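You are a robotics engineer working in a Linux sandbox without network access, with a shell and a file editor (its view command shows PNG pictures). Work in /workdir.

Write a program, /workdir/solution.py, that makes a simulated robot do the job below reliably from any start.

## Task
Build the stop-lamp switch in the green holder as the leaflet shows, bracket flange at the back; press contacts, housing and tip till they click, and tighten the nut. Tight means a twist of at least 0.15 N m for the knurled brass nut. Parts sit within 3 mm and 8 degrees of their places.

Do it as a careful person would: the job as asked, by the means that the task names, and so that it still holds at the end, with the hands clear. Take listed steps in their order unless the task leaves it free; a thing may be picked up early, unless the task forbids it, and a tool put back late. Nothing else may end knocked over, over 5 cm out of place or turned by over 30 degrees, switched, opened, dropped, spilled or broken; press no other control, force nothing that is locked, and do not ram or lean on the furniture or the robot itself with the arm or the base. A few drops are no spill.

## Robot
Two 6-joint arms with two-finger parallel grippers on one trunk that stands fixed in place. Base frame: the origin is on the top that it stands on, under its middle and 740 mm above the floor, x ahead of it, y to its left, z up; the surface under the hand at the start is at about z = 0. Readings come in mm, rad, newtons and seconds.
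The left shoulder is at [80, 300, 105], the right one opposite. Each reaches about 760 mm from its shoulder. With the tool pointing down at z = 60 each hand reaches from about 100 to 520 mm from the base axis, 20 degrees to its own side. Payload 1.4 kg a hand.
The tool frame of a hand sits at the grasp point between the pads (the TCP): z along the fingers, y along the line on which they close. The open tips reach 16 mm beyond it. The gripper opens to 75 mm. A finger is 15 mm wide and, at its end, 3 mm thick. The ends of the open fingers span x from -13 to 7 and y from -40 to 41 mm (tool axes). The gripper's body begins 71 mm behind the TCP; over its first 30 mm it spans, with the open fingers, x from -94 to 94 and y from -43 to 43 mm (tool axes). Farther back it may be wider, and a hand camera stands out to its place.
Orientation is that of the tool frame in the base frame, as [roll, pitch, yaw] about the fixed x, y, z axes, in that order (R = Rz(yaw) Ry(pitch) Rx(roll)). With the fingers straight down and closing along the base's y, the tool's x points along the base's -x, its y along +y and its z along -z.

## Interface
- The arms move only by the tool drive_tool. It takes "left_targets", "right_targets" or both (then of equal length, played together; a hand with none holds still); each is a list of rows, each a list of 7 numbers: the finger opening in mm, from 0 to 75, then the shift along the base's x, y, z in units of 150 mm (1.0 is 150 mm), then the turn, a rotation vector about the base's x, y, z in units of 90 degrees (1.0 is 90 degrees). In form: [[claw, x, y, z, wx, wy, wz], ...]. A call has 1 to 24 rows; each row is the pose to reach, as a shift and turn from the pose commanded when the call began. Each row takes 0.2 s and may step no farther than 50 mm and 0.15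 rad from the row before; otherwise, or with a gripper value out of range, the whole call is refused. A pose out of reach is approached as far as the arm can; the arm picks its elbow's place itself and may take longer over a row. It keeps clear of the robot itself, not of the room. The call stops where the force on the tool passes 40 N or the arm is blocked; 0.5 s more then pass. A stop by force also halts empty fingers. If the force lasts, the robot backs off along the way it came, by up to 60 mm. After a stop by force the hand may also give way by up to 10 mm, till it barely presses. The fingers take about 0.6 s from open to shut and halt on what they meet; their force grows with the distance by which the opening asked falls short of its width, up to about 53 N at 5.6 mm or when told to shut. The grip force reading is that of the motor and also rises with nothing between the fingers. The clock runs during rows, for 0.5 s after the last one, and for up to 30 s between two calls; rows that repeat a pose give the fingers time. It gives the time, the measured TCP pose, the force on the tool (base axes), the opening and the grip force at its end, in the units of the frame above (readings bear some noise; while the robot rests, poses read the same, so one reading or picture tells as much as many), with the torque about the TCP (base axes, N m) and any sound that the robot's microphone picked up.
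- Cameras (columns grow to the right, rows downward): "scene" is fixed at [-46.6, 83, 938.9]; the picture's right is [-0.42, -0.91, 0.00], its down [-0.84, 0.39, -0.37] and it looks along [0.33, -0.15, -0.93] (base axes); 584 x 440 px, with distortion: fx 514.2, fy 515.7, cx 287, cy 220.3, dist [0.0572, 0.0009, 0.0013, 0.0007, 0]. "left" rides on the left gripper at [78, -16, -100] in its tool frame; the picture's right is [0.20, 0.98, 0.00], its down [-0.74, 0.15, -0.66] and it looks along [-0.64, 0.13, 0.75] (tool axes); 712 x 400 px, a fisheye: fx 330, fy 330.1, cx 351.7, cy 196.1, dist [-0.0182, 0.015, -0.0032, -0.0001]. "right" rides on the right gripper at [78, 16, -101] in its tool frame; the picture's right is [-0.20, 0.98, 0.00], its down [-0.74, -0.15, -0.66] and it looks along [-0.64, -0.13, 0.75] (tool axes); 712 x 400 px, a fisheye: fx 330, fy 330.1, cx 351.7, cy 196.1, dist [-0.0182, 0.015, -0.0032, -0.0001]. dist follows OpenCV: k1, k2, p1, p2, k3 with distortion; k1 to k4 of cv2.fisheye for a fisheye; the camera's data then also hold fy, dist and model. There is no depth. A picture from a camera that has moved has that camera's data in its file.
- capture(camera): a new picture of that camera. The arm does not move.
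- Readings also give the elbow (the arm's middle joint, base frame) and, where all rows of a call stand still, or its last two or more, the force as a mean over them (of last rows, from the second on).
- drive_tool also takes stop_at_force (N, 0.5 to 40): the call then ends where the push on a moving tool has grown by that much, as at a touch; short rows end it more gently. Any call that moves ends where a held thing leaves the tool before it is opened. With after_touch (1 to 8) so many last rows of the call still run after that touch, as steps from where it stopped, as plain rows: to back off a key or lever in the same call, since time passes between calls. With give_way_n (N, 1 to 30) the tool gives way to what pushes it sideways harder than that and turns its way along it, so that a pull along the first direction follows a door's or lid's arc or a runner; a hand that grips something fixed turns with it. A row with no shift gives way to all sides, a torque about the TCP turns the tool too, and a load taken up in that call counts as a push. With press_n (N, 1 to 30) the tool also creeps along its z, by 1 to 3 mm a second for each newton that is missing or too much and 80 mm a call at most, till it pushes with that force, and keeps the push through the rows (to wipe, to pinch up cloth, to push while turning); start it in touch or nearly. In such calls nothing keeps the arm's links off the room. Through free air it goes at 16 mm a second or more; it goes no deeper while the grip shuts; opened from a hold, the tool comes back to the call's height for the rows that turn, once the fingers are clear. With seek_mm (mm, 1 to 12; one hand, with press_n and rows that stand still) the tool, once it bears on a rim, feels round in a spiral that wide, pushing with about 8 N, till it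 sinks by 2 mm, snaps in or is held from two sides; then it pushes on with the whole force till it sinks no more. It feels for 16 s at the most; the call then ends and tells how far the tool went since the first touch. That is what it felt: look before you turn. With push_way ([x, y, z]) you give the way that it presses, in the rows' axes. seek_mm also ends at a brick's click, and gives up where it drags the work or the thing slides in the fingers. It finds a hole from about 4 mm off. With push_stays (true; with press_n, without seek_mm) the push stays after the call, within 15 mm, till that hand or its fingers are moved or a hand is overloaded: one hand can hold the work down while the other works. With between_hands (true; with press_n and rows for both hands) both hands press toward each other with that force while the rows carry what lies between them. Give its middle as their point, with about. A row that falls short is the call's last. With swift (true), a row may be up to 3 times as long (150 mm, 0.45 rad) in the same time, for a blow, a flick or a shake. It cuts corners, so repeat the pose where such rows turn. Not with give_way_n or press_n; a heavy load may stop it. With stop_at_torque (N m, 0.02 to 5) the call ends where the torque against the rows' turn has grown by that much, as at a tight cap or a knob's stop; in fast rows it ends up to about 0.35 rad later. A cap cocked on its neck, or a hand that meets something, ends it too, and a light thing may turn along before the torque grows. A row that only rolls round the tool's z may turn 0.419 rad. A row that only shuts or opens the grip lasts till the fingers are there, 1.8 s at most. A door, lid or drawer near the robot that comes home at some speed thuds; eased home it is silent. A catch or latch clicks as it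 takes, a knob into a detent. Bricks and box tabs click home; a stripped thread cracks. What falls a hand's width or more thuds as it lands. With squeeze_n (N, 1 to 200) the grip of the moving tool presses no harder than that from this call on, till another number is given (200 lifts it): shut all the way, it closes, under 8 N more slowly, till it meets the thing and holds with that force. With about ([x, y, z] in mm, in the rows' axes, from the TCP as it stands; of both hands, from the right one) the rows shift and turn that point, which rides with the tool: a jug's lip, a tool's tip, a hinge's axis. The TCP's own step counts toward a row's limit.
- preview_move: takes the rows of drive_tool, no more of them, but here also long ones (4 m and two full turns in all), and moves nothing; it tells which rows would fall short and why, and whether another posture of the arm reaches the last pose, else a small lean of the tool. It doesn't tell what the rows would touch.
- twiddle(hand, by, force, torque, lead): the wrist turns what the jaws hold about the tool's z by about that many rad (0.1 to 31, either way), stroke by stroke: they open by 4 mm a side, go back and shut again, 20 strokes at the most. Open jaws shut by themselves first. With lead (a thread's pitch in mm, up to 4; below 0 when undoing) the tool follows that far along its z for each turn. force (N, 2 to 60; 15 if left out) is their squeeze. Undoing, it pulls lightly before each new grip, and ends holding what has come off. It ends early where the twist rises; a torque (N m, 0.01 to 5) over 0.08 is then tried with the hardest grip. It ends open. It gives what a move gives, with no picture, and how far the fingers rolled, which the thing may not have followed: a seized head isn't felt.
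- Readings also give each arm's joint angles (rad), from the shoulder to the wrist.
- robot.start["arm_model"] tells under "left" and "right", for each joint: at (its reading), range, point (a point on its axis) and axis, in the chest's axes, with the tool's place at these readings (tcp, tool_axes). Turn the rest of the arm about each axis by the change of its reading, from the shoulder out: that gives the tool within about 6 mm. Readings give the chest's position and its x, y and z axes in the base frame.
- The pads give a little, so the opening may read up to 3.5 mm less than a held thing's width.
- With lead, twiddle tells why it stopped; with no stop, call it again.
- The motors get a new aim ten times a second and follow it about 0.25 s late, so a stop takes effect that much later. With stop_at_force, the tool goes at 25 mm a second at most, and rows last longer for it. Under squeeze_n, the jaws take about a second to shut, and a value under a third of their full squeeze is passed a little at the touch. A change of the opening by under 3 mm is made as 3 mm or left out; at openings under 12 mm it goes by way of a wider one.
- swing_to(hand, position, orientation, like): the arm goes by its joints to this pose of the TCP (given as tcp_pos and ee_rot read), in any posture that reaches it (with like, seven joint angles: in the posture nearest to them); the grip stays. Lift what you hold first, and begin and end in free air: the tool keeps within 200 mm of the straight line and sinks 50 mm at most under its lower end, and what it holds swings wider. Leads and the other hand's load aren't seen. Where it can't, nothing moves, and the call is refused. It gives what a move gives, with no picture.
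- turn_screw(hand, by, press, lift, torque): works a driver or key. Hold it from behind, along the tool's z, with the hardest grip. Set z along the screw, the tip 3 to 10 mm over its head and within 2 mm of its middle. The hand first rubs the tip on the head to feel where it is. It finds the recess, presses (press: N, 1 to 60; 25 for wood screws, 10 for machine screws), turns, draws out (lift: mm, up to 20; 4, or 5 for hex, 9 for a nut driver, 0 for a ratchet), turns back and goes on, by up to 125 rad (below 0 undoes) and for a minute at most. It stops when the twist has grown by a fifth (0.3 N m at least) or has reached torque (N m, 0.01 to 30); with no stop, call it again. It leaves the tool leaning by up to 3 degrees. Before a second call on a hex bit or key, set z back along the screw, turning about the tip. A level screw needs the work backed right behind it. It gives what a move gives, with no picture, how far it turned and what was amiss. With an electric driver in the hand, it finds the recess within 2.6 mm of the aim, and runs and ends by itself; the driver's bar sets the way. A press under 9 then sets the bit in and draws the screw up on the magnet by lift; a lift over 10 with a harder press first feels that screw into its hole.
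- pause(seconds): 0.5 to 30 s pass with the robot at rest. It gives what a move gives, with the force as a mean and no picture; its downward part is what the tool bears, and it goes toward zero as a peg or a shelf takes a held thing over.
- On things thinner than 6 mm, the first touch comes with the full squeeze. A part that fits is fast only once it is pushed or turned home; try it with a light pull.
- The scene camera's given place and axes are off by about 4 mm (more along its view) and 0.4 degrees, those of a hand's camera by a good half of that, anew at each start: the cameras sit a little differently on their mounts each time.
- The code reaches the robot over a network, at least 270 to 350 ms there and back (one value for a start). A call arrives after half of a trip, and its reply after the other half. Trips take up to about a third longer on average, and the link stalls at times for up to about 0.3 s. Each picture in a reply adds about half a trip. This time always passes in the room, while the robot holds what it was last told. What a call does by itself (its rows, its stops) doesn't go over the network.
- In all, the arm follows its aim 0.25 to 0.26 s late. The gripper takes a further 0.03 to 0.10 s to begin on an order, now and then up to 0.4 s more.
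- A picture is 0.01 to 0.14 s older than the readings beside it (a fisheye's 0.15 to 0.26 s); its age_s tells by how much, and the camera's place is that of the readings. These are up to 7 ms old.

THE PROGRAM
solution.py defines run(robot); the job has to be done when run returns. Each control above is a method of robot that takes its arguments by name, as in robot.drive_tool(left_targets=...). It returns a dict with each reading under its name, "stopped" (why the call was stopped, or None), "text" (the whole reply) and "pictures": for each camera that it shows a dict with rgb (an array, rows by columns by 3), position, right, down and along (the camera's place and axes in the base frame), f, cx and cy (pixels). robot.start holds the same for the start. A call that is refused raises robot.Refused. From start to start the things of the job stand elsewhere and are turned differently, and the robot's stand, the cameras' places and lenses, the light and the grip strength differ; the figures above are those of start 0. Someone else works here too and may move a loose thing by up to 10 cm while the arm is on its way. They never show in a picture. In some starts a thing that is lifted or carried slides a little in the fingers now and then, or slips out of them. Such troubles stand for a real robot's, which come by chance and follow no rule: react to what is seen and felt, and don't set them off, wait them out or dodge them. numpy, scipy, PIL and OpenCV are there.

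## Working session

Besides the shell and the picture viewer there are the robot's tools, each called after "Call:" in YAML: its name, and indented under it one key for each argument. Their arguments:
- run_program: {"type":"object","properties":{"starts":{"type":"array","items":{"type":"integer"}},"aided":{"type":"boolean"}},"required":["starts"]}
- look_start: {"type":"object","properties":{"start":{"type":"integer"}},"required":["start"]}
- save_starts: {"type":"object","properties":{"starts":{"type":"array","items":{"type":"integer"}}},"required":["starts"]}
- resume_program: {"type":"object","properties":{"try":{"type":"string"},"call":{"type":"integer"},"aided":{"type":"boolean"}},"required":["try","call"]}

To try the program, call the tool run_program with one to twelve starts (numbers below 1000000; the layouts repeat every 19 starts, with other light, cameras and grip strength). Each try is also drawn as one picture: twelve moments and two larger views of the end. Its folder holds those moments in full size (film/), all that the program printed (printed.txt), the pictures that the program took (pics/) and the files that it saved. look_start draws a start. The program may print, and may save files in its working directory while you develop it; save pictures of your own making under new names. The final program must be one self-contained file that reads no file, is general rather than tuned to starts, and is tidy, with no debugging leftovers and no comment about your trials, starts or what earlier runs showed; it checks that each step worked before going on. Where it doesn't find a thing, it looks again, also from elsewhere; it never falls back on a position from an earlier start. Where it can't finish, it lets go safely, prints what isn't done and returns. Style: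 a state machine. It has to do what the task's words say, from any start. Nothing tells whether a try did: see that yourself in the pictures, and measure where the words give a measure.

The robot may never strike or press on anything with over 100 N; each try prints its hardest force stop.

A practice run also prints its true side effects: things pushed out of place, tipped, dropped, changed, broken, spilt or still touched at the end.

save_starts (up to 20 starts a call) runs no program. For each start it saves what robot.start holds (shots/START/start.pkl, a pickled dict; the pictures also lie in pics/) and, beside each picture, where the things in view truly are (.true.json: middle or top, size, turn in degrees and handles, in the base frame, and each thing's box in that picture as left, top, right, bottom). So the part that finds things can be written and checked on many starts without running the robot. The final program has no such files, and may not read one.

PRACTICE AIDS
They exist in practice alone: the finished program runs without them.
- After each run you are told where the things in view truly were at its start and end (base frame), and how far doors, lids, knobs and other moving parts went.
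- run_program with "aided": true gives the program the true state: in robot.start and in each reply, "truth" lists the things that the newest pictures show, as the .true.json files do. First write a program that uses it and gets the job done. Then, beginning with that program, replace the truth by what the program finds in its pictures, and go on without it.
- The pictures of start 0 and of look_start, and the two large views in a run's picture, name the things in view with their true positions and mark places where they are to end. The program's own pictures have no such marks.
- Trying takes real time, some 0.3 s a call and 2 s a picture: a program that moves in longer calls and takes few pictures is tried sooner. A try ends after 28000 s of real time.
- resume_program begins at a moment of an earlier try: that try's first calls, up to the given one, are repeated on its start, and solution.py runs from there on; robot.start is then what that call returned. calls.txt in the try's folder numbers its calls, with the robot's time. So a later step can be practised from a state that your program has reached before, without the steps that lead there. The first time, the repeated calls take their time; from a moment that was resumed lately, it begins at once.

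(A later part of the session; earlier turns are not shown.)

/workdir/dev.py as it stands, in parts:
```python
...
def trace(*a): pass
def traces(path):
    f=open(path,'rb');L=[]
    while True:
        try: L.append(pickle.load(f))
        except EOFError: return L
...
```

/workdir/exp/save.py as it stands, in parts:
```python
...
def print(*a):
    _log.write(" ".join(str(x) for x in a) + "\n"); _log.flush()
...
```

```bash
cd /workdir && W=250 ./lg 025 47 | grep -n "TROUBLE\|== find\| way \|inspect\|STOPPED\|anchor" | sed -n '12,200p' | cut -c1-260 | awk 'NR>14' | head -70
```

```text
162:[303] inspect left contact 0.0 False
165:[311] inspect left contact 0.8 <-55.3 175.8 6.0 t0 y0>
166:[311] way 2.9 120 6 {right <-55.3 175.8 6.0 t0 y-180> c2.6 lean8 cl180 w10 o19 d0.0 tip[ 0.  -1.4 20.1]} {right <0.4 8.7 15.1 t0 y180> c0.3 lean8 cl179 w10 o15 d0.0 tip[ 0.  -1.4 20.1]}
168:[313] TROUBLE take it isn't where it was
171:[319] == find leftcontact t=686 cpu=140 mem=342
173:[325] inspect left contact 0.83 <-55.4 175.9 6.0 t0 y0>
174:[325] way 5.4 120 16 {right <-55.4 175.9 6.0 t0 y-180> c5.1 lean8 cl180 w10 o19 d0.0 tip[ 0.  -1.4 20.1]} {right <0.4 8.7 15.1 t0 y180> c0.3 lean8 cl179 w10 o15 d0.0 tip[ 0.  -1.4 20.1]}
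176:[327] TROUBLE take it isn't where it was
179:[333] == find leftcontact t=713 cpu=142 mem=342
182:[339] inspect left contact 0.46 <-61.8 174.7 48.6 t160 y-2>
190:[353] inspect left contact 0.25 <-22.8 -132.2 0.5 t90 y136>
196:[366] inspect left contact 0.36 <-6.2 -118.7 0.5 t90 y-42>
197:[366] way inf 104764 86
198:[366] TROUBLE plan no grip fits
201:[372] == find leftcontact t=826 cpu=181 mem=360
203:[378] inspect left contact 0.77 <-55.4 176.0 6.0 t0 y0>
204:[378] way 7.9 120 20 {right <-55.4 176.0 6.0 t0 y-180> c7.6 lean8 cl180 w10 o19 d0.0 tip[ 0.  -1.4 20.1]} {right <0.4 8.7 15.1 t0 y180> c0.3 lean8 cl179 w10 o15 d0.0 tip[ 0.  -1.4 20.1]}
206:[380] TROUBLE take it isn't where it was
209:[386] == find leftcontact t=852 cpu=183 mem=360
211:[392] inspect left contact 0.83 <-55.4 178.6 6.0 t0 y0>
212:[392] way 10.4 4718 28 {right <-55.4 178.6 6.0 t0 y-180> c10.1 lean8 cl180 w10 o19 d0.0 tip[ 0.  -1.4 20.1]} {right <0.4 8.7 15.1 t0 y180> c0.3 lean8 cl179 w10 o15 d0.0 tip[ 0.  -1.4 20.1]}
214:[394] TROUBLE take it isn't where it was
217:[400] == find leftcontact t=879 cpu=185 mem=360
221:[407] inspect left contact 0.0 <-40.2 181.8 0.5 t90 y-90>
222:[412] inspect left contact 0.2 <-135.9 111.6 0.5 t90 y-137>
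224:[418] inspect left contact 0.81 <-55.2 179.4 6.0 t0 y0>
225:[418] way 12.9 4718 30 {right <-55.2 179.4 6.0 t0 y-180> c12.6 lean8 cl180 w10 o19 d0.0 tip[ 0.  -1.4 20.1]} {right <0.4 8.7 15.1 t0 y180> c0.3 lean8 cl179 w10 o15 d0.0 tip[ 0.  -1.4 20.1]}
253:[464] == find spring t=994 cpu=191 mem=360
254:[464] way 3.4 5046 34 {right <6.1 207.9 -0.2 t0 y135> c0.4 lean15 cl135 w8 o17 d0.0 tip[ 0.  -1.9  5.9]} {right <0.5 -0.4 29.0 t0 y180> c3.1 lean15 cl180 w8 o13 d4.5 tip[ 0.  -1.9  5.9]}
256:[468] TROUBLE take it isn't where it was
259:[474] == find spring t=1019 cpu=193 mem=360
262:[481] inspect spring 0.32 <99.3 307.6 4.0 t90 y-173>
265:[487] inspect spring 0.6 <-56.7 263.3 4.0 t90 y-132>
266:[487] way 17.5 48805 278 {right <-67.1 272.5 4.0 t90 y-132> c3.7 lean30 cl-132 w8 o17 d0.0 tip[0.  0.4 8.9]} {right <-178.1 12.5 1.1 t18 y90> c11.4 lean42 cl90 w8 o17 d0.0 tip[0.  0.4 8.9]} {right <-178.2 12.5 -0.2 t0 y105> c0.5 lean8 cl105 w8 o17 d0
280:[512] == find spring t=1105 cpu=207 mem=360
285:[518] inspect spring 0.77 <-177.8 15.8 -0.2 t0 y0>
286:[518] way 2.4 6060 24 {right <-177.8 15.8 -0.2 t0 y-90> c0.5 lean7 cl-90 w8 o17 d0.0 tip[ 0.  -1.1  7.6]} {right <0.5 -0.4 29.0 t0 y180> c1.9 lean8 cl180 w8 o13 d4.5 tip[ 0.  -1.1  7.6]}
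306:[554] == find slider t=1175 cpu=212 mem=360
307:[554] way 0.0 534 2 {right <-139.4 123.5 -0.0 t0 y131> c0.0 lean0 cl131 w15 o24 d0.0 tip[ 0.  -0.8  6.5]} {right <0.5 -0.2 38.3 t0 y90> c0.0 lean0 cl90 w15 o20 d0.0 tip[ 0.  -0.8  6.5]}
337:[602] == find plunger t=1244 cpu=216 mem=360
338:[602] way 0.0 3547 2 {right <13.1 67.6 -0.0 t0 y165> c0.0 lean0 cl165 w6 o14 d0.0 tip[ 0.  -0.8 26.5]} {right <0.5 -0.0 47.6 t0 y15> c0.0 lean0 cl15 w6 o10 d0.0 tip[ 0.  -0.8 26.5]}
358:[640] == find housing t=1307 cpu=219 mem=360
359:[640] way 7.0 10296 147 {left <-158.5 -171.7 0.0 t0 y128> c1.2 lean22 cl128 w28 o37 d0.0 tip[ 0.   1.  20.5]} {left <-166.1 0.6 -0.0 t0 y100> c5.8 lean23 cl100 w28 o33 d0.0 tip[ 0.   1.  20.5]} {right <-166.1 0.6 -0.0 t0 y100> c0.0 lean0 cl100 w28 o3
361:[643] TROUBLE take left hand out of reach, approached as far as the arm can
366:[651] == find housing t=1339 cpu=222 mem=360
369:[655] inspect housing 0.0 False
393:[702] anchor left [ -0.1  18.5 -42.5  29.2   6.8   4.4] ing: 13.6
415:[731] anchor left [ -1.1 -23.   42.3 -11.4   4.3 -20. ] ng: 13.6
427:[738] TROUBLE find it is nowhere to be seen
432:[744] == find housing t=1562 cpu=251 mem=360
435:[747] inspect housing 0.0 False
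480:[827] TROUBLE find it is nowhere to be seen
```

```bash
cd /workdir && W=300 ./lg 025 47 | sed -n '128,160p;358,372p' | grep -v register | cut -c1-200;  cat > t4.py <<'E'
from dev import *
L=traces('runs/025_start47/trace.pkl')
for t in L:
    if 640<=t['call']<=646:
        r=t['reply'];s=t['side'];print(t['call'],s,len(t['batch']),np.round(r[s+'_tcp_pos'],1),r[s+'_contact_force'],((t['batch'][-1]-t['read'])*1e3).round(0),t['read'].round(2), [ (k,v) for k,v in r.items() if 'reach' in k])
        if t['call']==643: print(t['batch'].round(2))
E
python3 t4.py
```

```text
[249] locate left contact 1 [(0.56, '<-9.0 -138.6 0.5 t90 y-142>')]
[253] leaning 0.33 0.28 <-14.3 -111.6 20.7 t74 y-48>
[253] inspect left contact 0.33 <-6.2 -117.4 0.5 t90 y-43>
[255] locate left contact 4 [(0.78, '<-55.4 176.8 6.0 t0 y0>'), (0.14, '<-73.0 143.3 6.0 t0 y0>'), (0.08, '<-72.5 134.2 5.9 t0 y0>')]
[257] locate left contact 3 [(0.06, '<-59.9 143.1 5.9 t0 y0>'), (0.06, '<-59.9 143.1 6.0 t0 y0>'), (0.02, '<-50.7 89.2 5.9 t0 y0>')]
[260] locate left contact 1 [(0.67, '<-55.2 174.7 6.0 t0 y0>')]
[262] locate left contact 2 [(0.67, '<-17.8 -158.3 0.5 t90 y-37>'), (0.06, '<-45.9 86.4 5.9 t0 y0>')]
[266] inspect left contact 0.0 <-36.9 -162.2 0.5 t90 y1>
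[268] locate left contact 3 [(0.07, '<-72.2 120.8 5.9 t0 y0>'), (0.07, '<-46.4 97.7 5.9 t0 y0>'), (0.05, '<-40.0 146.6 6.0 t0 y0>')]
[270] locate left contact 3 [(0.8, '<-53.9 173.8 6.0 t0 y0>'), (0.08, '<-64.5 147.8 5.9 t0 y0>'), (0.06, '<-63.1 147.8 6.0 t0 y0>')]
[272] locate left contact 3 [(0.7, '<-54.3 173.0 6.0 t0 y0>'), (0.06, '<-48.6 154.0 6.0 t0 y0>'), (0.05, '<-67.0 118.2 5.9 t0 y0>')]
[274] locate left contact 0 []
[276] locate left contact 4 [(0.73, '<-54.6 174.6 6.0 t0 y0>'), (0.09, '<-61.5 140.8 5.9 t0 y0>'), (0.09, '<-61.5 140.8 6.0 t0 y0>')]
[276] way inf 79751 36
[276] TROUBLE plan no grip fits
[276] == recover leftcontact t=548 cpu=108 mem=342
[278] == audit leftcontact t=577 cpu=108 mem=342
[283] == find leftcontact t=589 cpu=108 mem=342
[285] locate left contact 1 [(0.56, '<-39.6 -99.7 0.5 t90 y40>')]
[289] leaning 0.43 0.32 <-47.5 -113.0 30.3 t114 y-86>
[289] inspect left contact 0.43 <-12.9 -97.8 0.5 t90 y-39>
[291] locate left contact 10 [(0.54, '<-4.8 -118.7 0.5 t90 y-44>'), (0.38, '<-263.5 -359.3 0.5 t90 y84>'), (0.28, '<-163.8 -359.4 0.5 t90 y-84>')]
[295] leaning 0.4 0.28 <-15.0 -109.5 26.5 t86 y-46>
[295] inspect left contact 0.4 <-7.0 -117.3 0.5 t90 y-44>
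[297] locate left contact 2 [(0.46, '<-31.0 -118.7 0.5 t90 y138>'), (0.0, '<-45.1 97.9 5.9 t0 y0>')]
[301] leaning 0.47 0.36 <-28.9 -96.5 24.5 t75 y137>
[301] inspect left contact 0.47 <-14.3 -98.6 0.5 t90 y-38>
[640] == find housing t=1307 cpu=219 mem=360
[640] way 7.0 10296 147 {left <-158.5 -171.7 0.0 t0 y128> c1.2 lean22 cl128 w28 o37 d0.0 tip[ 0.   1.  20.5]} {left <-166.1 0.6 -0.0 t0 y100> c5.8 lean23 cl100 w28 o33 d0.0 tip[ 0.   1.  20.5]} {right
[643] EXTRA drive_tool {'left hand out of reach, approached as far as the arm can': 'row 2 (row 2: the arm would meet the other arm; short by 6.0 mm and 0.017 rad)'}
[643] TROUBLE take left hand out of reach, approached as far as the arm can
[643] == recover housing t=1314 cpu=221 mem=360
[645] == audit housing t=1314 cpu=221 mem=360
[651] check plunger 0.81 0.9 189 (0.5 0.7 -0.3 | -1.4 0.4 -0.0) <1.2 0.7 47.2 t1 y0>
[651] == find housing t=1339 cpu=222 mem=360
[655] locate housing 1 [(0.75, '<-159.1 -171.8 0.0 t0 y128>')]
[655] inspect housing 0.0 False
[659] locate housing 1 [(0.77, '<-159.1 -170.6 0.0 t0 y128>')]
[662] locate housing 1 [(0.67, '<-158.9 -171.7 0.0 t0 y128>')]
[664] locate housing 1 [(0.75, '<-158.9 -170.6 0.0 t0 y128>')]
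641 right 12 [ 249.7 -300.2  124.4] [3.7, 0.1, 1.0] [ -9.  -4.   3.   4.   4. -24.] [-0.01 -0.18  1.99  1.3   1.55 -0.04] []
642 left 22 [ 157.  -256.   138.2] [-2.1, 5.7, -2.4] [  2.  10. -13.  26.   8.  20.] [1.22 0.95 0.54 1.33 1.19 1.89] []
643 left 3 [ 156.3 -251.5   91.4] [-2.8, 4.8, -0.7] [  4.   4.  27. -34.  10.  12.] [1.22 0.99 0.63 1.29 1.2  1.9 ] [('left hand out of reach, approached as far as the arm can', 'row 2 (row 2: the arm would meet the other arm; short by 6.0 mm and 0.017 rad)')]
[[1.22 0.98 0.59 1.31 1.2  1.91]
 [1.22 1.   0.66 1.26 1.21 1.91]
 [1.22 1.   0.66 1.26 1.21 1.91]]
644 left 3 [ 156.  -252.3   93.3] [-0.6, 0.7, 0.0] [-0.  2.  2.  2.  0.  1.] [1.22 0.99 0.63 1.29 1.2  1.9 ] []
645 left 2 [ 156.  -252.3   93.3] [0.5, 0.5, -0.8] [-0.  2.  2.  2.  0.  1.] [1.22 0.99 0.63 1.29 1.2  1.9 ] []
646 left 22 [313.3 298.9 129.2] [1.5, 0.6, 0.7] [-13.  13. -28.  23.  15. -37.] [-0.09  0.03  1.78  1.28  1.52  0.34] []
```

```bash
cd /workdir && W=330 ./lg 025 37 | awk '/== find slider/{f=1} /== find plunger/{f=0} f' | grep -v "register\|locate\|== " | cut -c1-220 | awk 'NR<=40'
```

```text
[485] way 0.0 546 2 {right <-102.7 27.1 0.0 t0 y120> c0.0 lean0 cl121 w15 o24 d0.0 tip[ 0.  -0.8  6.5]} {right <-0.2 -1.1 39.7 t0 y90> c0.0 lean0 cl90 w15 o20 d0.0 tip[ 0.  -0.8  6.5]}
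[488] sight 0.92 True (0.2 0.1 0.1 | -0.2 -0.0 -0.9)
[489] take 14.4 (-0.2 -1.2 0.7 | 0.2 0.1 0.0)
[490] sight 0.84 True (-0.3 0.1 -0.1 | -0.0 -0.1 -0.3)
[492] take 1.0 (-0.2 -1.3 0.0 | -0.1 0.2 -0.1)
[493] sight 0.88 True (-0.0 -0.1 -0.1 | 0.1 -0.2 0.7)
[494] take 0.0 (-0.1 0.4 0.3 | 0.2 0.2 0.3)
[495] shut 14.6 15 39.0
[497] weigh 1 0.91 0.94 129 (-0.0 -0.0 0.2 | -0.0 0.2 0.3) 14.6
[497] carry {right <-0.2 -1.1 39.7 t0 y90> c0.0 lean0 cl90 w15 o20 d0.0 tip[ 0.  -0.8  6.5]}
[501] host spring 0.58 122 (-0.2 0.0 -0.1 | 0.0 0.0 0.0)
[501] weigh 2 0.74 0.99 239 (0.1 -0.0 0.3 | 0.2 0.9 0.2) 14.6
[502] moves 53:-0.3,1.0,0.6
[505] moves 48:-0.6,1.3,1.2
[505] host spring 0.61 74 (-0.3 -0.0 -0.1 | 0.0 -0.1 -0.0)
[505] weigh 2 0.69 0.98 239 (0.0 -0.0 -0.1 | 0.1 -0.1 0.0) 14.6
[511] moves 47:0.2,0.2,-0.8 46:1.2,-0.5,-0.8 45:-0.1,-0.6,-0.2 44:-0.2,-0.5,-0.1 43:-0.8,-1.1,-0.2(4N) 42:-1.3,-0.7,0.8(8N)
[511] stall 0 -1.5
[514] moves 48:-0.9,-0.2,-0.8
[514] host spring 0.5 52 (-0.3 -0.1 0.0 | 0.0 -0.1 -0.0)
[514] weigh 2 0.74 0.97 239 (0.0 0.1 -0.0 | -0.0 0.1 -0.2) 14.6
[520] moves 46:-0.7,0.7,0.5 45:0.6,-0.0,0.6 44:0.3,-0.5,0.0 43:0.7,-0.2,-0.3 42:-0.1,-0.1,0.3(6N) 41:-0.1,-0.2,1.3(8N)
[520] stall 0 -2.1
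[523] moves 48:-0.4,-0.9,-0.4
[523] host spring 0.59 60 (-0.1 -0.0 -0.0 | -0.0 -0.1 -0.0)
[523] weigh 2 0.76 0.97 239 (-0.0 -0.1 0.1 | 0.1 0.2 -0.2) 14.6
[530] moves 47:0.2,0.5,0.4 46:-0.1,0.2,0.5 45:-0.3,-0.2,0.3 44:0.2,-0.7,0.0 43:0.3,-0.5,0.4 42:0.2,0.0,0.6 41:-0.1,-0.1,1.6(9N)
[530] stall 0 -1.9
[533] moves 48:0.0,-0.4,-0.1
[533] host spring 0.56 64 (-0.1 0.0 -0.0 | -0.0 -0.0 -0.0)
[533] weigh 2 0.68 0.97 239 (0.0 -0.0 -0.2 | 0.2 -0.4 0.2) 14.6
[540] moves 47:0.3,0.4,0.2 46:-1.3,0.9,-0.6 45:0.2,-0.2,-0.1 44:0.9,-0.4,-0.1 43:0.7,0.3,0.0 42:0.7,-0.4,0.5 41:0.3,-0.7,1.2(6N)
[540] stall 0 -2.2
[543] moves 48:1.0,-0.5,-0.8
[543] host spring 0.43 61 (-0.0 -0.0 0.0 | -0.0 -0.0 -0.0)
[543] weigh 2 0.72 0.97 238 (-0.0 0.1 0.1 | 0.2 0.2 0.3) 14.6
[550] moves 46:0.3,0.6,0.7 45:0.0,-1.1,-1.0 44:-1.1,0.3,-0.6 43:-0.7,0.4,0.2 43:-0.5,0.7,1.0 42:-0.6,0.7,0.8 41:-1.0,1.2,1.6(5N)
[550] stall 0 -1.9
[550] TROUBLE insert it jams at the entry
[554] moves 70:-1.7,1.0,0.4 77:-2.1,0.8,0.3 83:-2.4,0.6,0.5
```

```bash
cd /workdir && W=330 ./lg 025 32 | awk '/== find nut/{f=1} f' | grep -v "register\|locate\|== [a-e]" | cut -c1-200 | sed -n '14,200p' | awk '/stroke/{printf "%s/%s ",$3,$4; next} /\] tighten/{printf "T%s:%s ",$3,$5; next} {print}' | cut -c1-900 | head -70
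```

```text
[551] sight 0.65 True (-0.8 -0.3 0.1 | -0.0 -0.3 -0.0)
[552] take 0.0 (0.5 0.0 -0.0 | -0.0 0.0 0.0)
[553] shut 22.8 23.9 32.1
[555] weigh 1 0.77 0.65 93 (-0.3 0.1 0.2 | 1.3 2.4 0.1) 22.8
[555] carry {right <-0.9 0.0 69.2 t0 y15> c0.0 lean0 cl15 w24 o29 d0.0 tip[ 0.  -0.8  1.5]}
[559] host housing 0.62 310 (0.3 0.0 -0.1 | -0.0 0.1 -0.1)
[559] host plunger 0.16 51 (-0.1 -0.0 0.0 | 0.0 -0.1 -0.0)
[559] weigh 2 0.68 0.85 183 (0.4 -0.0 -0.4 | -2.0 2.0 0.2) 22.8
[560] moves 96:0.2,0.2,0.5
[560] == insert nut t=890 cpu=75 mem=283
[563] moves 91:-0.8,-0.6,-0.1
[563] host housing 0.71 287 (-0.0 -0.1 -0.0 | -0.0 0.1 -0.0)
[563] host plunger 0.12 16 (0.0 0.0 0.0 | -0.0 0.0 0.0)
[563] weigh 2 0.73 0.82 181 (0.2 0.0 -0.2 | -0.6 0.2 0.1) 22.8
[574] moves 89:0.4,0.3,-0.3 88:-0.2,0.4,-0.6 87:0.4,-1.1,-0.2 86:-0.3,0.2,0.2 85:-0.5,0.6,1.1 84:-0.7,0.7,1.6 83:-0.7,-0.9,0.2 82:-0.5,0.1,-0.9 80:-0.6,1.3,0.5
[574] host housing 0.67 266 (-0.1 0.1 -0.0 | 0.0 -0.0 -0.0)
[574] host plunger 0.0 0 (0.0 0.0 0.0 | 0.0 0.0 0.0)
[574] weigh 2 0.74 0.82 181 (-0.1 -0.1 0.1 | 0.5 0.1 -0.0) 22.8
[584] moves 79:0.3,-0.6,0.6 78:0.9,-0.7,0.8 77:0.2,-1.1,-0.2 76:0.3,-0.1,-0.1 75:-0.4,-0.3,-1.3 74:-0.3,-0.2,-0.9 73:-0.5,-0.1,-1.6 72:0.1,-0.2,-0.7 69:0.0,1.4,0.1(6N) 68:-0.3,1.3,1.0(7N)
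[584] sunk to (-0.3 1.3 -0.3 | 0.5 -0.1 -0.1)
[588] check nut 0.66 0.88 253 (0.1 0.0 0.5 | -1.0 -0.8 0.0) <-0.5 0.1 69.6 t1 y-0>
43.51/0.05 43.12/0.04 42.72/0.08 42.37/0.05 41.78/0.05 41.45/0.03 40.87/0.05 40.56/0.05 40.58/0.08 40.01/0.08 40.56/0.04 40.15/0.11 40.25/0.1 40.27/0.12 40.41/0.12 40.29/0.12 40.29/0.12 40.37/0.09 40.4/0.1 40.74/0.1 40.57/0.1 40.6/0.1 40.58/0.12 40.64/0.14 40.4/0.09 [780] TROUBLE run_down it doesn't run down the thread
[780] == recover nut t=1384 cpu=83 mem=283
39.32/0.12 39.23/0.14 39.2/0.16 [807] == tighten nut t=1446 cpu=84 mem=283
T2:[-0.13] T4:[-0.04] T6:[0.03] T8:[0.09] T10:[0.09] T12:[0.15] T14:[0.13] T16:[0.15] T18:[0.17] T20:[0.23] T22:[0.24] T24:[0.3 T26:[0.18] T28:[0.27 T30:[0.2] T32:[0.36 T34:[0.23] T36:[0.36 [848] == find tip t=1503 cpu=84 mem=283
[848] way 0.0 3037 2 {right <-123.5 128.4 -0.0 t0 y45> c0.0 lean0 cl45 w13 o22 d0.0 tip[ 0.  -0.8  3. ]} {right <1.0 0.5 79.7 t0 y15> c0.0 lean0 cl15 w13 o18 d0.0 tip[ 0.  -0.8  3. ]}
[850] sight 0.82 True (-0.6 -2.7 0.1 | -0.1 0.0 -0.0)
[852] take 13.6 (-0.8 -0.6 -0.3 | -0.1 0.2 0.1)
[853] sight 0.65 True (-1.0 -1.0 0.1 | 0.1 -0.0 0.0)
[858] take 1.0 (0.7 1.0 -0.9 | 0.3 -0.3 -0.2)
[859] sight 0.63 True (-0.6 -0.5 0.0 | 0.0 -0.0 0.0)
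[861] take 0.0 (1.3 1.7 -3.1 | -0.0 -0.4 -0.0)
[861] TROUBLE take the fingers can't get down beside it
[861] == recover tip t=1526 cpu=86 mem=283
[867] == find tip t=1542 cpu=86 mem=283
[873] inspect tip 0.83 <-123.6 128.1 -0.0 t0 y-0>
[873] way 0.0 3037 3 {right <-123.6 128.1 -0.0 t0 y-105> c0.0 lean0 cl-105 w13 o22 d0.0 tip[ 0.  -0.8  3. ]} {right <1.0 0.5 79.7 t0 y15> c0.0 lean0 cl15 w13 o18 d0.0 tip[ 0.  -0.8  3. ]}
[875] sight 0.84 True (-0.6 -1.0 0.0 | 0.1 -0.0 0.0)
[877] take 13.6 (-0.3 -1.0 -1.0 | -0.0 0.2 -0.2)
[878] sight 0.8 True (-0.0 -0.0 0.0 | 0.0 -0.0 -0.0)
[879] take 1.0 (0.1 0.5 -0.8 | 0.1 0.4 -0.1)
[880] sight 0.84 True (-0.1 -0.0 0.0 | 0.1 -0.0 -0.0)
[883] take 0.0 (0.2 0.1 -0.3 | -0.2 0.2 0.1)
[884] shut 11.8 13.2 32.1
[886] weigh 1 0.85 1.0 36 (-0.5 -0.1 -0.3 | 0.4 0.7 -0.0) 11.8
[886] carry {right <1.0 0.5 79.7 t0 y15> c0.0 lean0 cl15 w13 o18 d0.0 tip[ 0.  -0.8  3. ]}
[892] host plunger 0.39 56 (0.0 0.0 0.0 | -0.0 0.0 0.0)
[892] weigh 2 0.73 0.99 78 (1.5 0.1 -2.6 | -0.3 0.0 0.0) 11.8
[893] moves 96:-1.5,1.7,-0.3
[893] == insert tip t=1597 cpu=90 mem=283
[896] moves 91:-0.2,-0.7,0.2
[896] host plunger 0.3 31 (0.0 -0.0 -0.0 | 0.0 0.0 0.0)
[896] weigh 2 0.86 1.0 84 (0.3 0.1 0.2 | -0.4 1.3 0.0) 12.1
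[901] moves 89:1.0,0.8,0.9 88:1.3,0.1,0.3(6N) 87:0.1,1.0,-0.0(5N) 86:0.1,1.0,0.9(4N) 85:-0.0,1.0,1.3(8N)
[901] stall 0 -0.3
[904] moves 91:0.1,-0.1,0.7
[904] host plunger 0.12 35 (-0.1 -0.0 -0.0 | 0.0 -0.1 -0.0)
[904] weigh 2 0.81 1.0 79 (0.2 -0.0 -0.4 | 0.4 0.2 0.0) 12.1
[909] moves 90:-0.1,0.1,0.0 89:0.2,0.2,1.0 87:0.5,-0.1,0.6(3N) 86:-0.0,0.1,0.9 85:0.5,0.9,1.4(5N)
[909] stall 0 -0.0
[912] moves 91:-0.6,0.3,-0.4
[912] host plunger 0.56 33 (-0.3 -0.1 -0.0 | 0.2 -0.4 -0.0)
[912] weigh 2 0.85 1.0 81 (-0.0 0.0 0.2 | 0.0 0.2 0.0) 12.1
[917] moves 89:0.2,0.1,-0.4 88:-0.1,0.1,0.4 87:0.6,-0.2,-0.4 86:0.4,0.5,0.2(3N) 85:1.1,0.0,0.7(6N)
[917] stall 0 -0.9
[920] moves 91:0.4,-0.3,-0.3
[920] host plunger 0.6 28 (-0.1 -0.0 0.0 | 0.0 -0.1 -0.0)
[920] weigh 2 0.83 1.0 82 (-0.2 -0.0 0.1 | -0.2 -0.2 -0.0) 12.1
[925] moves 89:-0.9,-0.1,-0.1 88:-1.7,0.9,-0.6 87:0.2,0.3,0.1 86:0.3,0.2,0.1(4N) 85:0.8,0.4,0.9(5N)
[925] stall 0 -0.6
```

```bash
cd /workdir && for r in runs/024_start* runs/025_start*; do awk '/== insert tip/{f=1} f' $r/log.txt | grep -E "stall|sunk to|press|check tip|TROUBLE|EXTRA" | awk '/stall/{printf "s%s ",$4} /sunk/{printf "sunk%s ",$6} /press/{printf "p%s:%s ",$3,$(NF-4)} /EXTRA/{printf "SNAP "} /TROUBLE/{printf "TROUBLE "} /check/{printf "check %s %s %s",$7,$8,$9}' ; echo " <- ${r:5}"; done | grep -v "^ <-"; sed -n '/def press/,/def release/p' src/i_job.py
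```

```text
s-2.5 s-2.5 s-1.7 s-2.4 s-0.0 TROUBLE s-2.0 s-2.7 s-2.3 s-0.7 s-3.5 TROUBLE s-2.8 s-3.8 s-3.0 s-2.6 s-3.1 TROUBLE sunk2.4 p4:1.3 p8:0.1 SNAP p12:-2.6 check (0.2 -0.4 0.1 <- 024_start27
s-1.1 s-1.7 s0.3 s-1.9 s-0.5 TROUBLE s1.6 s-1.5 s-1.5 s-1.7 s0.2 TROUBLE s-3.3 sunk3.3 p4:1.4 p8:0.8 SNAP p12:-2.5 check (0.7 -0.3 1.7 <- 024_start29
s-2.4 s-1.0 s-2.4 s-2.0 s0.2 TROUBLE s-0.5 s-2.7 s-2.3 s-2.5 s-2.0 TROUBLE s-3.4 s-1.1 s-0.1 s-2.6 s-1.0 TROUBLE s-2.6 s-1.8 s-3.4 sunk2.2 p4:0.9 p8:0.8 SNAP p12:-2.3 check (0.2 -0.0 -0.1 <- 024_start30
s-2.6 s-0.6 s-2.4 s-1.6 s-2.1 TROUBLE s-2.0 s-1.1 s-2.5 s-1.5 s-1.4 TROUBLE TROUBLE TROUBLE TROUBLE TROUBLE TROUBLE TROUBLE TROUBLE TROUBLE TROUBLE TROUBLE TROUBLE  <- 024_start31
s-0.3 s-0.0 s-0.9 s-0.6 s-0.1 TROUBLE s-0.7 s-0.2 s0.1 s-0.8 sunk5.1 p4:3.7 p8:3.0 SNAP p12:-0.0 check (0.2 0.5 1.8 <- 025_start32
s-0.7 sunk5.4 p4:4.2 p8:3.0 SNAP p12:-0.1 check (0.0 0.9 1.6 <- 025_start35
sunk4.4 p4:2.8 p8:1.9 SNAP p12:-1.0 check (-0.1 0.2 -0.0 <- 025_start36
sunk4.7 p4:3.3 SNAP p8:0.5 check (0.3 0.3 1.0 <- 025_start37
sunk3.6 p4:2.2 p8:1.3 SNAP p12:-2.0 check (-0.4 0.7 0.3 <- 025_start40
    def press(self):
        """Pushes harder and harder, following the part as it gives, till it clicks."""
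        step, arm = self.step, self.bench.right
        rest, start, joints = arm.command, arm.tool, arm.joints
        for force in np.arange(4, step.push + 1, 4):
            if "snap" in arm.sounds:
                break
            advance = np.clip(start[2, 3] - arm.tool[2, 3] - 1, 0, 9)
            command = rest + arm.true.solve(shifted(start, -advance * Z), joints) - joints + arm.load(-force * Z)
            arm.send([(arm.command + command) / 2, command, command, command])
            note("press", force, arm.force, show(gap(self.part(), self.seat() @ self.hold.twin)))  # dev
        self.pressed = "snap" in arm.sounds
        rest = rest + arm.true.solve(shifted(start, min(0, arm.tool[2, 3] - start[2, 3] + 1) * Z), joints) - joints
        arm.send([rest + share * (arm.command - rest) for share in (0.75, 0.5, 0.25, 0, 0)])
        if not self.pressed and self.rise() > 0.7:
            raise Trouble("it doesn't click")
        return self.release

    def release(self):
```

```bash
cd /workdir && W=260 ./lg 025 40 | grep -B6 -A12 "way there is blocked" | cut -c1-260; W=200 ./lg 025 37 | grep -B12 -A12 "^\[1260\] TROUBLE" | cut -c1-200
```

```text
[492] carry {right <-169.3 75.1 7.8 t34 y160> c5.7 lean4 cl70 w26 o31 d0.0 tip[16.9  0.  -5.6]}
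[492] == put_down bracket t=800 cpu=72 mem=292
[494] weigh 1 0.92 0.83 126 (0.1 0.0 -0.2 | -0.2 0.2 -0.1) 25.2
[501] moves 14:0.2,0.1,-1.2 12:0.7,-0.1,0.5 11:0.3,-0.1,0.9 9:-0.2,-0.6,0.6 8:-0.2,-0.4,1.7(5N)
[501] == find bracket t=819 cpu=72 mem=292
[501] way 4.3 966 3 {right <-169.3 75.1 7.8 t34 y160> c2.3 lean26 cl-110 w26 o35 d0.0 tip[19.5  0.  -1.6]} {right <0.0 0.0 60.1 t0 y3> c2.0 lean8 cl92 w26 o31 d1.5 tip[19.5  0.  -1.6]}
[501] TROUBLE take the way there is blocked
[501] == recover bracket t=819 cpu=73 mem=292
[503] == audit bracket t=822 cpu=73 mem=292
[507] register right 1 0.9 1034 (-1.7 1.5 -0.7 | -0.3 -0.4 -0.0)
[507] == find bracket t=831 cpu=73 mem=292
[509] locate bracket 1 [(0.6, '<-168.1 75.0 7.8 t34 y160>')]
[511] register right 1 0.9 394 (0.5 -0.6 2.3 | -0.4 0.3 -0.1)
[513] inspect bracket 0.64 <-167.1 75.4 7.8 t34 y160>
[513] way 6.8 966 10 {right <-167.1 75.4 7.8 t34 y160> c4.8 lean26 cl-110 w26 o35 d0.0 tip[19.5  0.  -1.6]} {right <0.0 0.0 60.1 t0 y3> c2.0 lean8 cl92 w26 o31 d1.5 tip[19.5  0.  -1.6]}
[515] sight 0.91 True (-1.1 -0.8 0.6 | 0.2 -0.1 -0.3)
[516] take 9.8 (0.1 0.8 0.4 | 0.4 -0.0 -0.4)
[517] sight 0.91 True (-0.1 -0.2 0.7 | 0.3 -0.2 -0.2)
[518] take 1.0 (-0.4 -0.6 0.3 | 0.2 0.0 0.1)
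[1254] tighten 8 0.06 [0.34 0.33 0.35 0.38 0.3 ] (-0.3 -0.8 0.3 | -0.5 0.4 2.2)
[1257] == find tip t=1983 cpu=133 mem=282
[1257] way 0.0 2599 2 {right <24.6 152.5 0.0 t0 y30> c0.0 lean0 cl30 w13 o22 d0.0 tip[ 0.  -0.8  3. ]} {right <-0.2 -0.3 80.8 t0 y-120> c0.0 lean0 cl-120 w13 o18 d0.0 tip[ 0.  -0.8  3. ]}
[1259] anchor right [  0.3 -23.6  41.9  -8.8   5.9  12.9] ning: 21.7
right_gripper_force: 0.1
right_joint angles: [0.799, 0.838, 0.0, 0.838, 1.524, 1.553, 1.841]
right_elbow: [211.1, -145.0, 282.0]
right joints allow a turn about the tool's z of: [0.175, 0.0]
chest position: [0.1, -0.1, 105.0]
chest axes: [[1.0, 0.0, 0.0], [0.0, 1.0, 0.0], [0.0, 0.0, 1.0]]
[1260] register right 1 0.8 631 (-0.1 1.6 2.7 | -0.1 -0.3 0.0)
[1260] sight -0.0 True (-0.0 -0.0 0.0 | 0.0 -0.0 0.0)
[1260] TROUBLE take it isn't where it was
[1260] == recover tip t=1990 cpu=134 mem=282
[1261] == audit tip t=1992 cpu=134 mem=282
[1265] register right 1 0.87 1006 (-1.1 1.9 -0.7 | -0.1 -0.3 -0.0)
[1265] == find tip t=2002 cpu=134 mem=282
[1267] locate tip 1 [(0.77, '<16.4 75.0 0.0 t0 y-0>')]
[1271] inspect tip 0.85 <16.8 74.4 0.0 t0 y-0>
[1271] way 0.4 2701 3 {right <16.8 74.4 0.0 t0 y75> c0.4 lean0 cl75 w13 o22 d0.0 tip[ 0.  -0.8  3. ]} {right <-0.2 -0.3 80.8 t0 y-120> c0.0 lean0 cl-120 w13 o18 d0.0 tip[ 0.  -0.8  3. ]}
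[1273] sight 0.86 True (-0.0 0.1 0.0 | -0.1 -0.1 0.0)
[1274] take 13.6 (-0.4 0.2 0.4 | 0.1 -0.2 0.6)
[1275] sight 0.81 True (-0.0 0.0 0.0 | 0.1 -0.0 0.0)
[1276] take 1.0 (-0.1 -0.9 -0.8 | -0.2 0.0 0.2)
[1277] sight 0.78 True (0.0 0.0 0.0 | -0.0 0.0 0.0)
```

```bash
cd /workdir && cat ed.py && sed -n '/^def hunt/,$p' src/b_vision.py && sed -n '/^class Fit/,/^def fit_camera/p' src/b_vision.py
```

```text
def sub(f,a,b,c=1):
    f='/workdir/src/'+f if '/' not in f else f
    s=open(f).read(); assert a in s,(f,a); open(f,'w').write(s.replace(a,b,c))
def between(f,a,b,new):
    f='/workdir/src/'+f if '/' not in f else f
    s=open(f).read(); i=s.index(a); j=s.index(b,i+1) if b else len(s); open(f,'w').write(s[:i]+new+s[j:])
def hunt(views, kind, prior, firmness, others=()):
    """The fit of a thing that may be well off its prior pose: many poses are drawn, the best refined."""
    spread, random = np.linalg.cholesky(np.linalg.inv(firmness)), np.random.default_rng(1)
    probes = [Probe(view, kind, prior, others, 3 * np.abs(spread[:3]).max() + 3) for view in views]
    draws = np.vstack([np.zeros(6), 1.2 * random.normal(size=(2400, 6))])
    for width in (0.5, 0.25, 0.12, 0):
        scores = sum(probe.scores(draws @ spread.T, width > 0.2) for probe in probes)
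        best = draws[np.argsort(0.004 * np.square(draws).sum(axis=1) - scores)[:24]]
        draws = np.vstack([best, np.repeat(best, 40, axis=0) + width * random.normal(size=(960, 6))])
    fits = [fit_thing(views, kind.shape, start, firmness, others, NARROW, prior)
            for start in (prior, nudged(prior, spread @ best[0]))]
    fit = max(fits, key=lambda f: f.agreement - 0.004 * gap(f.pose, prior) @ firmness @ gap(f.pose, prior))
    fit.colour = colour_share(views, kind, fit.pose, others)
    return fit


def colour_share(views, kind, place, others):
    """How much of what the pictures show of a thing at a pose has the thing's colour."""
    inner = carry(place, np.vstack([0.8 * skin + 0.2 * skin.mean(axis=0) for skin in kind.shape.coloured(kind.tint)]))
    values = []
    for view in views:
        pixels = view.project(inner)
        pixels = pixels[view.shows(pixels) & ~view.hidden(inner, others)].round().astype(int)
        values += list(view.tints[kind.tint][pixels[:, 1], pixels[:, 0]] / 255)
    return float(np.mean(values)) if values else 0.0


def span_in(view, shape, place):
    """How far, in pixels, a shape reaches from its origin's pixel."""
    pixels = view.project(carry(place, np.vstack(shape.corners)))
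    return min(np.abs(pixels - view.project(place[:3, 3])).max() * 1.25 + 6, 260)


def aim_camera(view, shape, place, radius, rolls):
    """Turns a view's camera till a shape of known pose lies on its picture."""
    start, target = view.pose, place[:3, 3]
    pixel = view.project(target)
    search = Search(view, pixel, radius, span_in(view, shape, place))
    best = (-1, start)
    for roll in rolls:
        view.pose = nudged(start, np.r_[0, 0, 0, unit(target - view.eye) * roll])
        score, shift = search.peak(search.edge_scores(shape, place))
        swing = turn_onto(view.ray(pixel + shift), target - view.eye)
        best = max(best, (score, pose(view.eye, swing @ view.pose[:3, :3])), key=lambda b: b[0])
    view.pose = best[1]
class Fit:
    """The outcome of a fit: the pose, what the edges alone tell of it and how well they agree."""

    def __init__(self, place, information, agreement, count):
        self.pose, self.information = place, information
        self.agreement, self.count = agreement, count


EDGE_NOISE = 0.9
WIDE, NARROW = (7, 5, 4, 3, 2.2, 1.6, 1.6), (3, 2.2, 1.6, 1.6)


def solve_pose(start, prior, firmness, gather, reaches):
    """Gauss-Newton steps on the edge terms that gather(pose, reach, afresh) yields."""
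    place, information, agreement, count = start, np.zeros((6, 6)), 0.0, 0
    for index, reach in enumerate(reaches):
        terms = gather(place, reach, index % 2 == 0)
        if not terms:
            break
        world, offsets, weights, slopes, clear = (np.concatenate(t) for t in zip(*terms))
        rows = np.c_[slopes, np.cross(world - place[:3, 3], slopes)]
        scale = 1 / (EDGE_NOISE * max(1, reach / 2)) ** 2
        information = scale * (rows.T * weights) @ rows
        pull = scale * (rows.T * weights) @ offsets - firmness @ gap(place, prior)
        place = nudged(place, np.linalg.solve(information + firmness, pull))
        agreement, count = float(np.mean(clear * (np.abs(offsets) < 0.8))), len(offsets)
    return Fit(place, information, agreement, count)


def fit_thing(views, shape, start, firmness, others=(), reaches=WIDE, prior=None):
    """The pose of a shape in pictures whose cameras' poses are known."""
    seen = []

    def gather(place, reach, afresh):
        if afresh:
            seen[:] = [(view, view.seen_edges(shape, place, others)) for view in views]
        return [edge_terms(view, place, *edges, reach) for view, edges in seen if len(edges[0]) > 3]

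    return solve_pose(start, start if prior is None else prior, firmness, gather, reaches)


def fit_camera(view, things, firmness, others=(), reaches=WIDE, prior=None):
```

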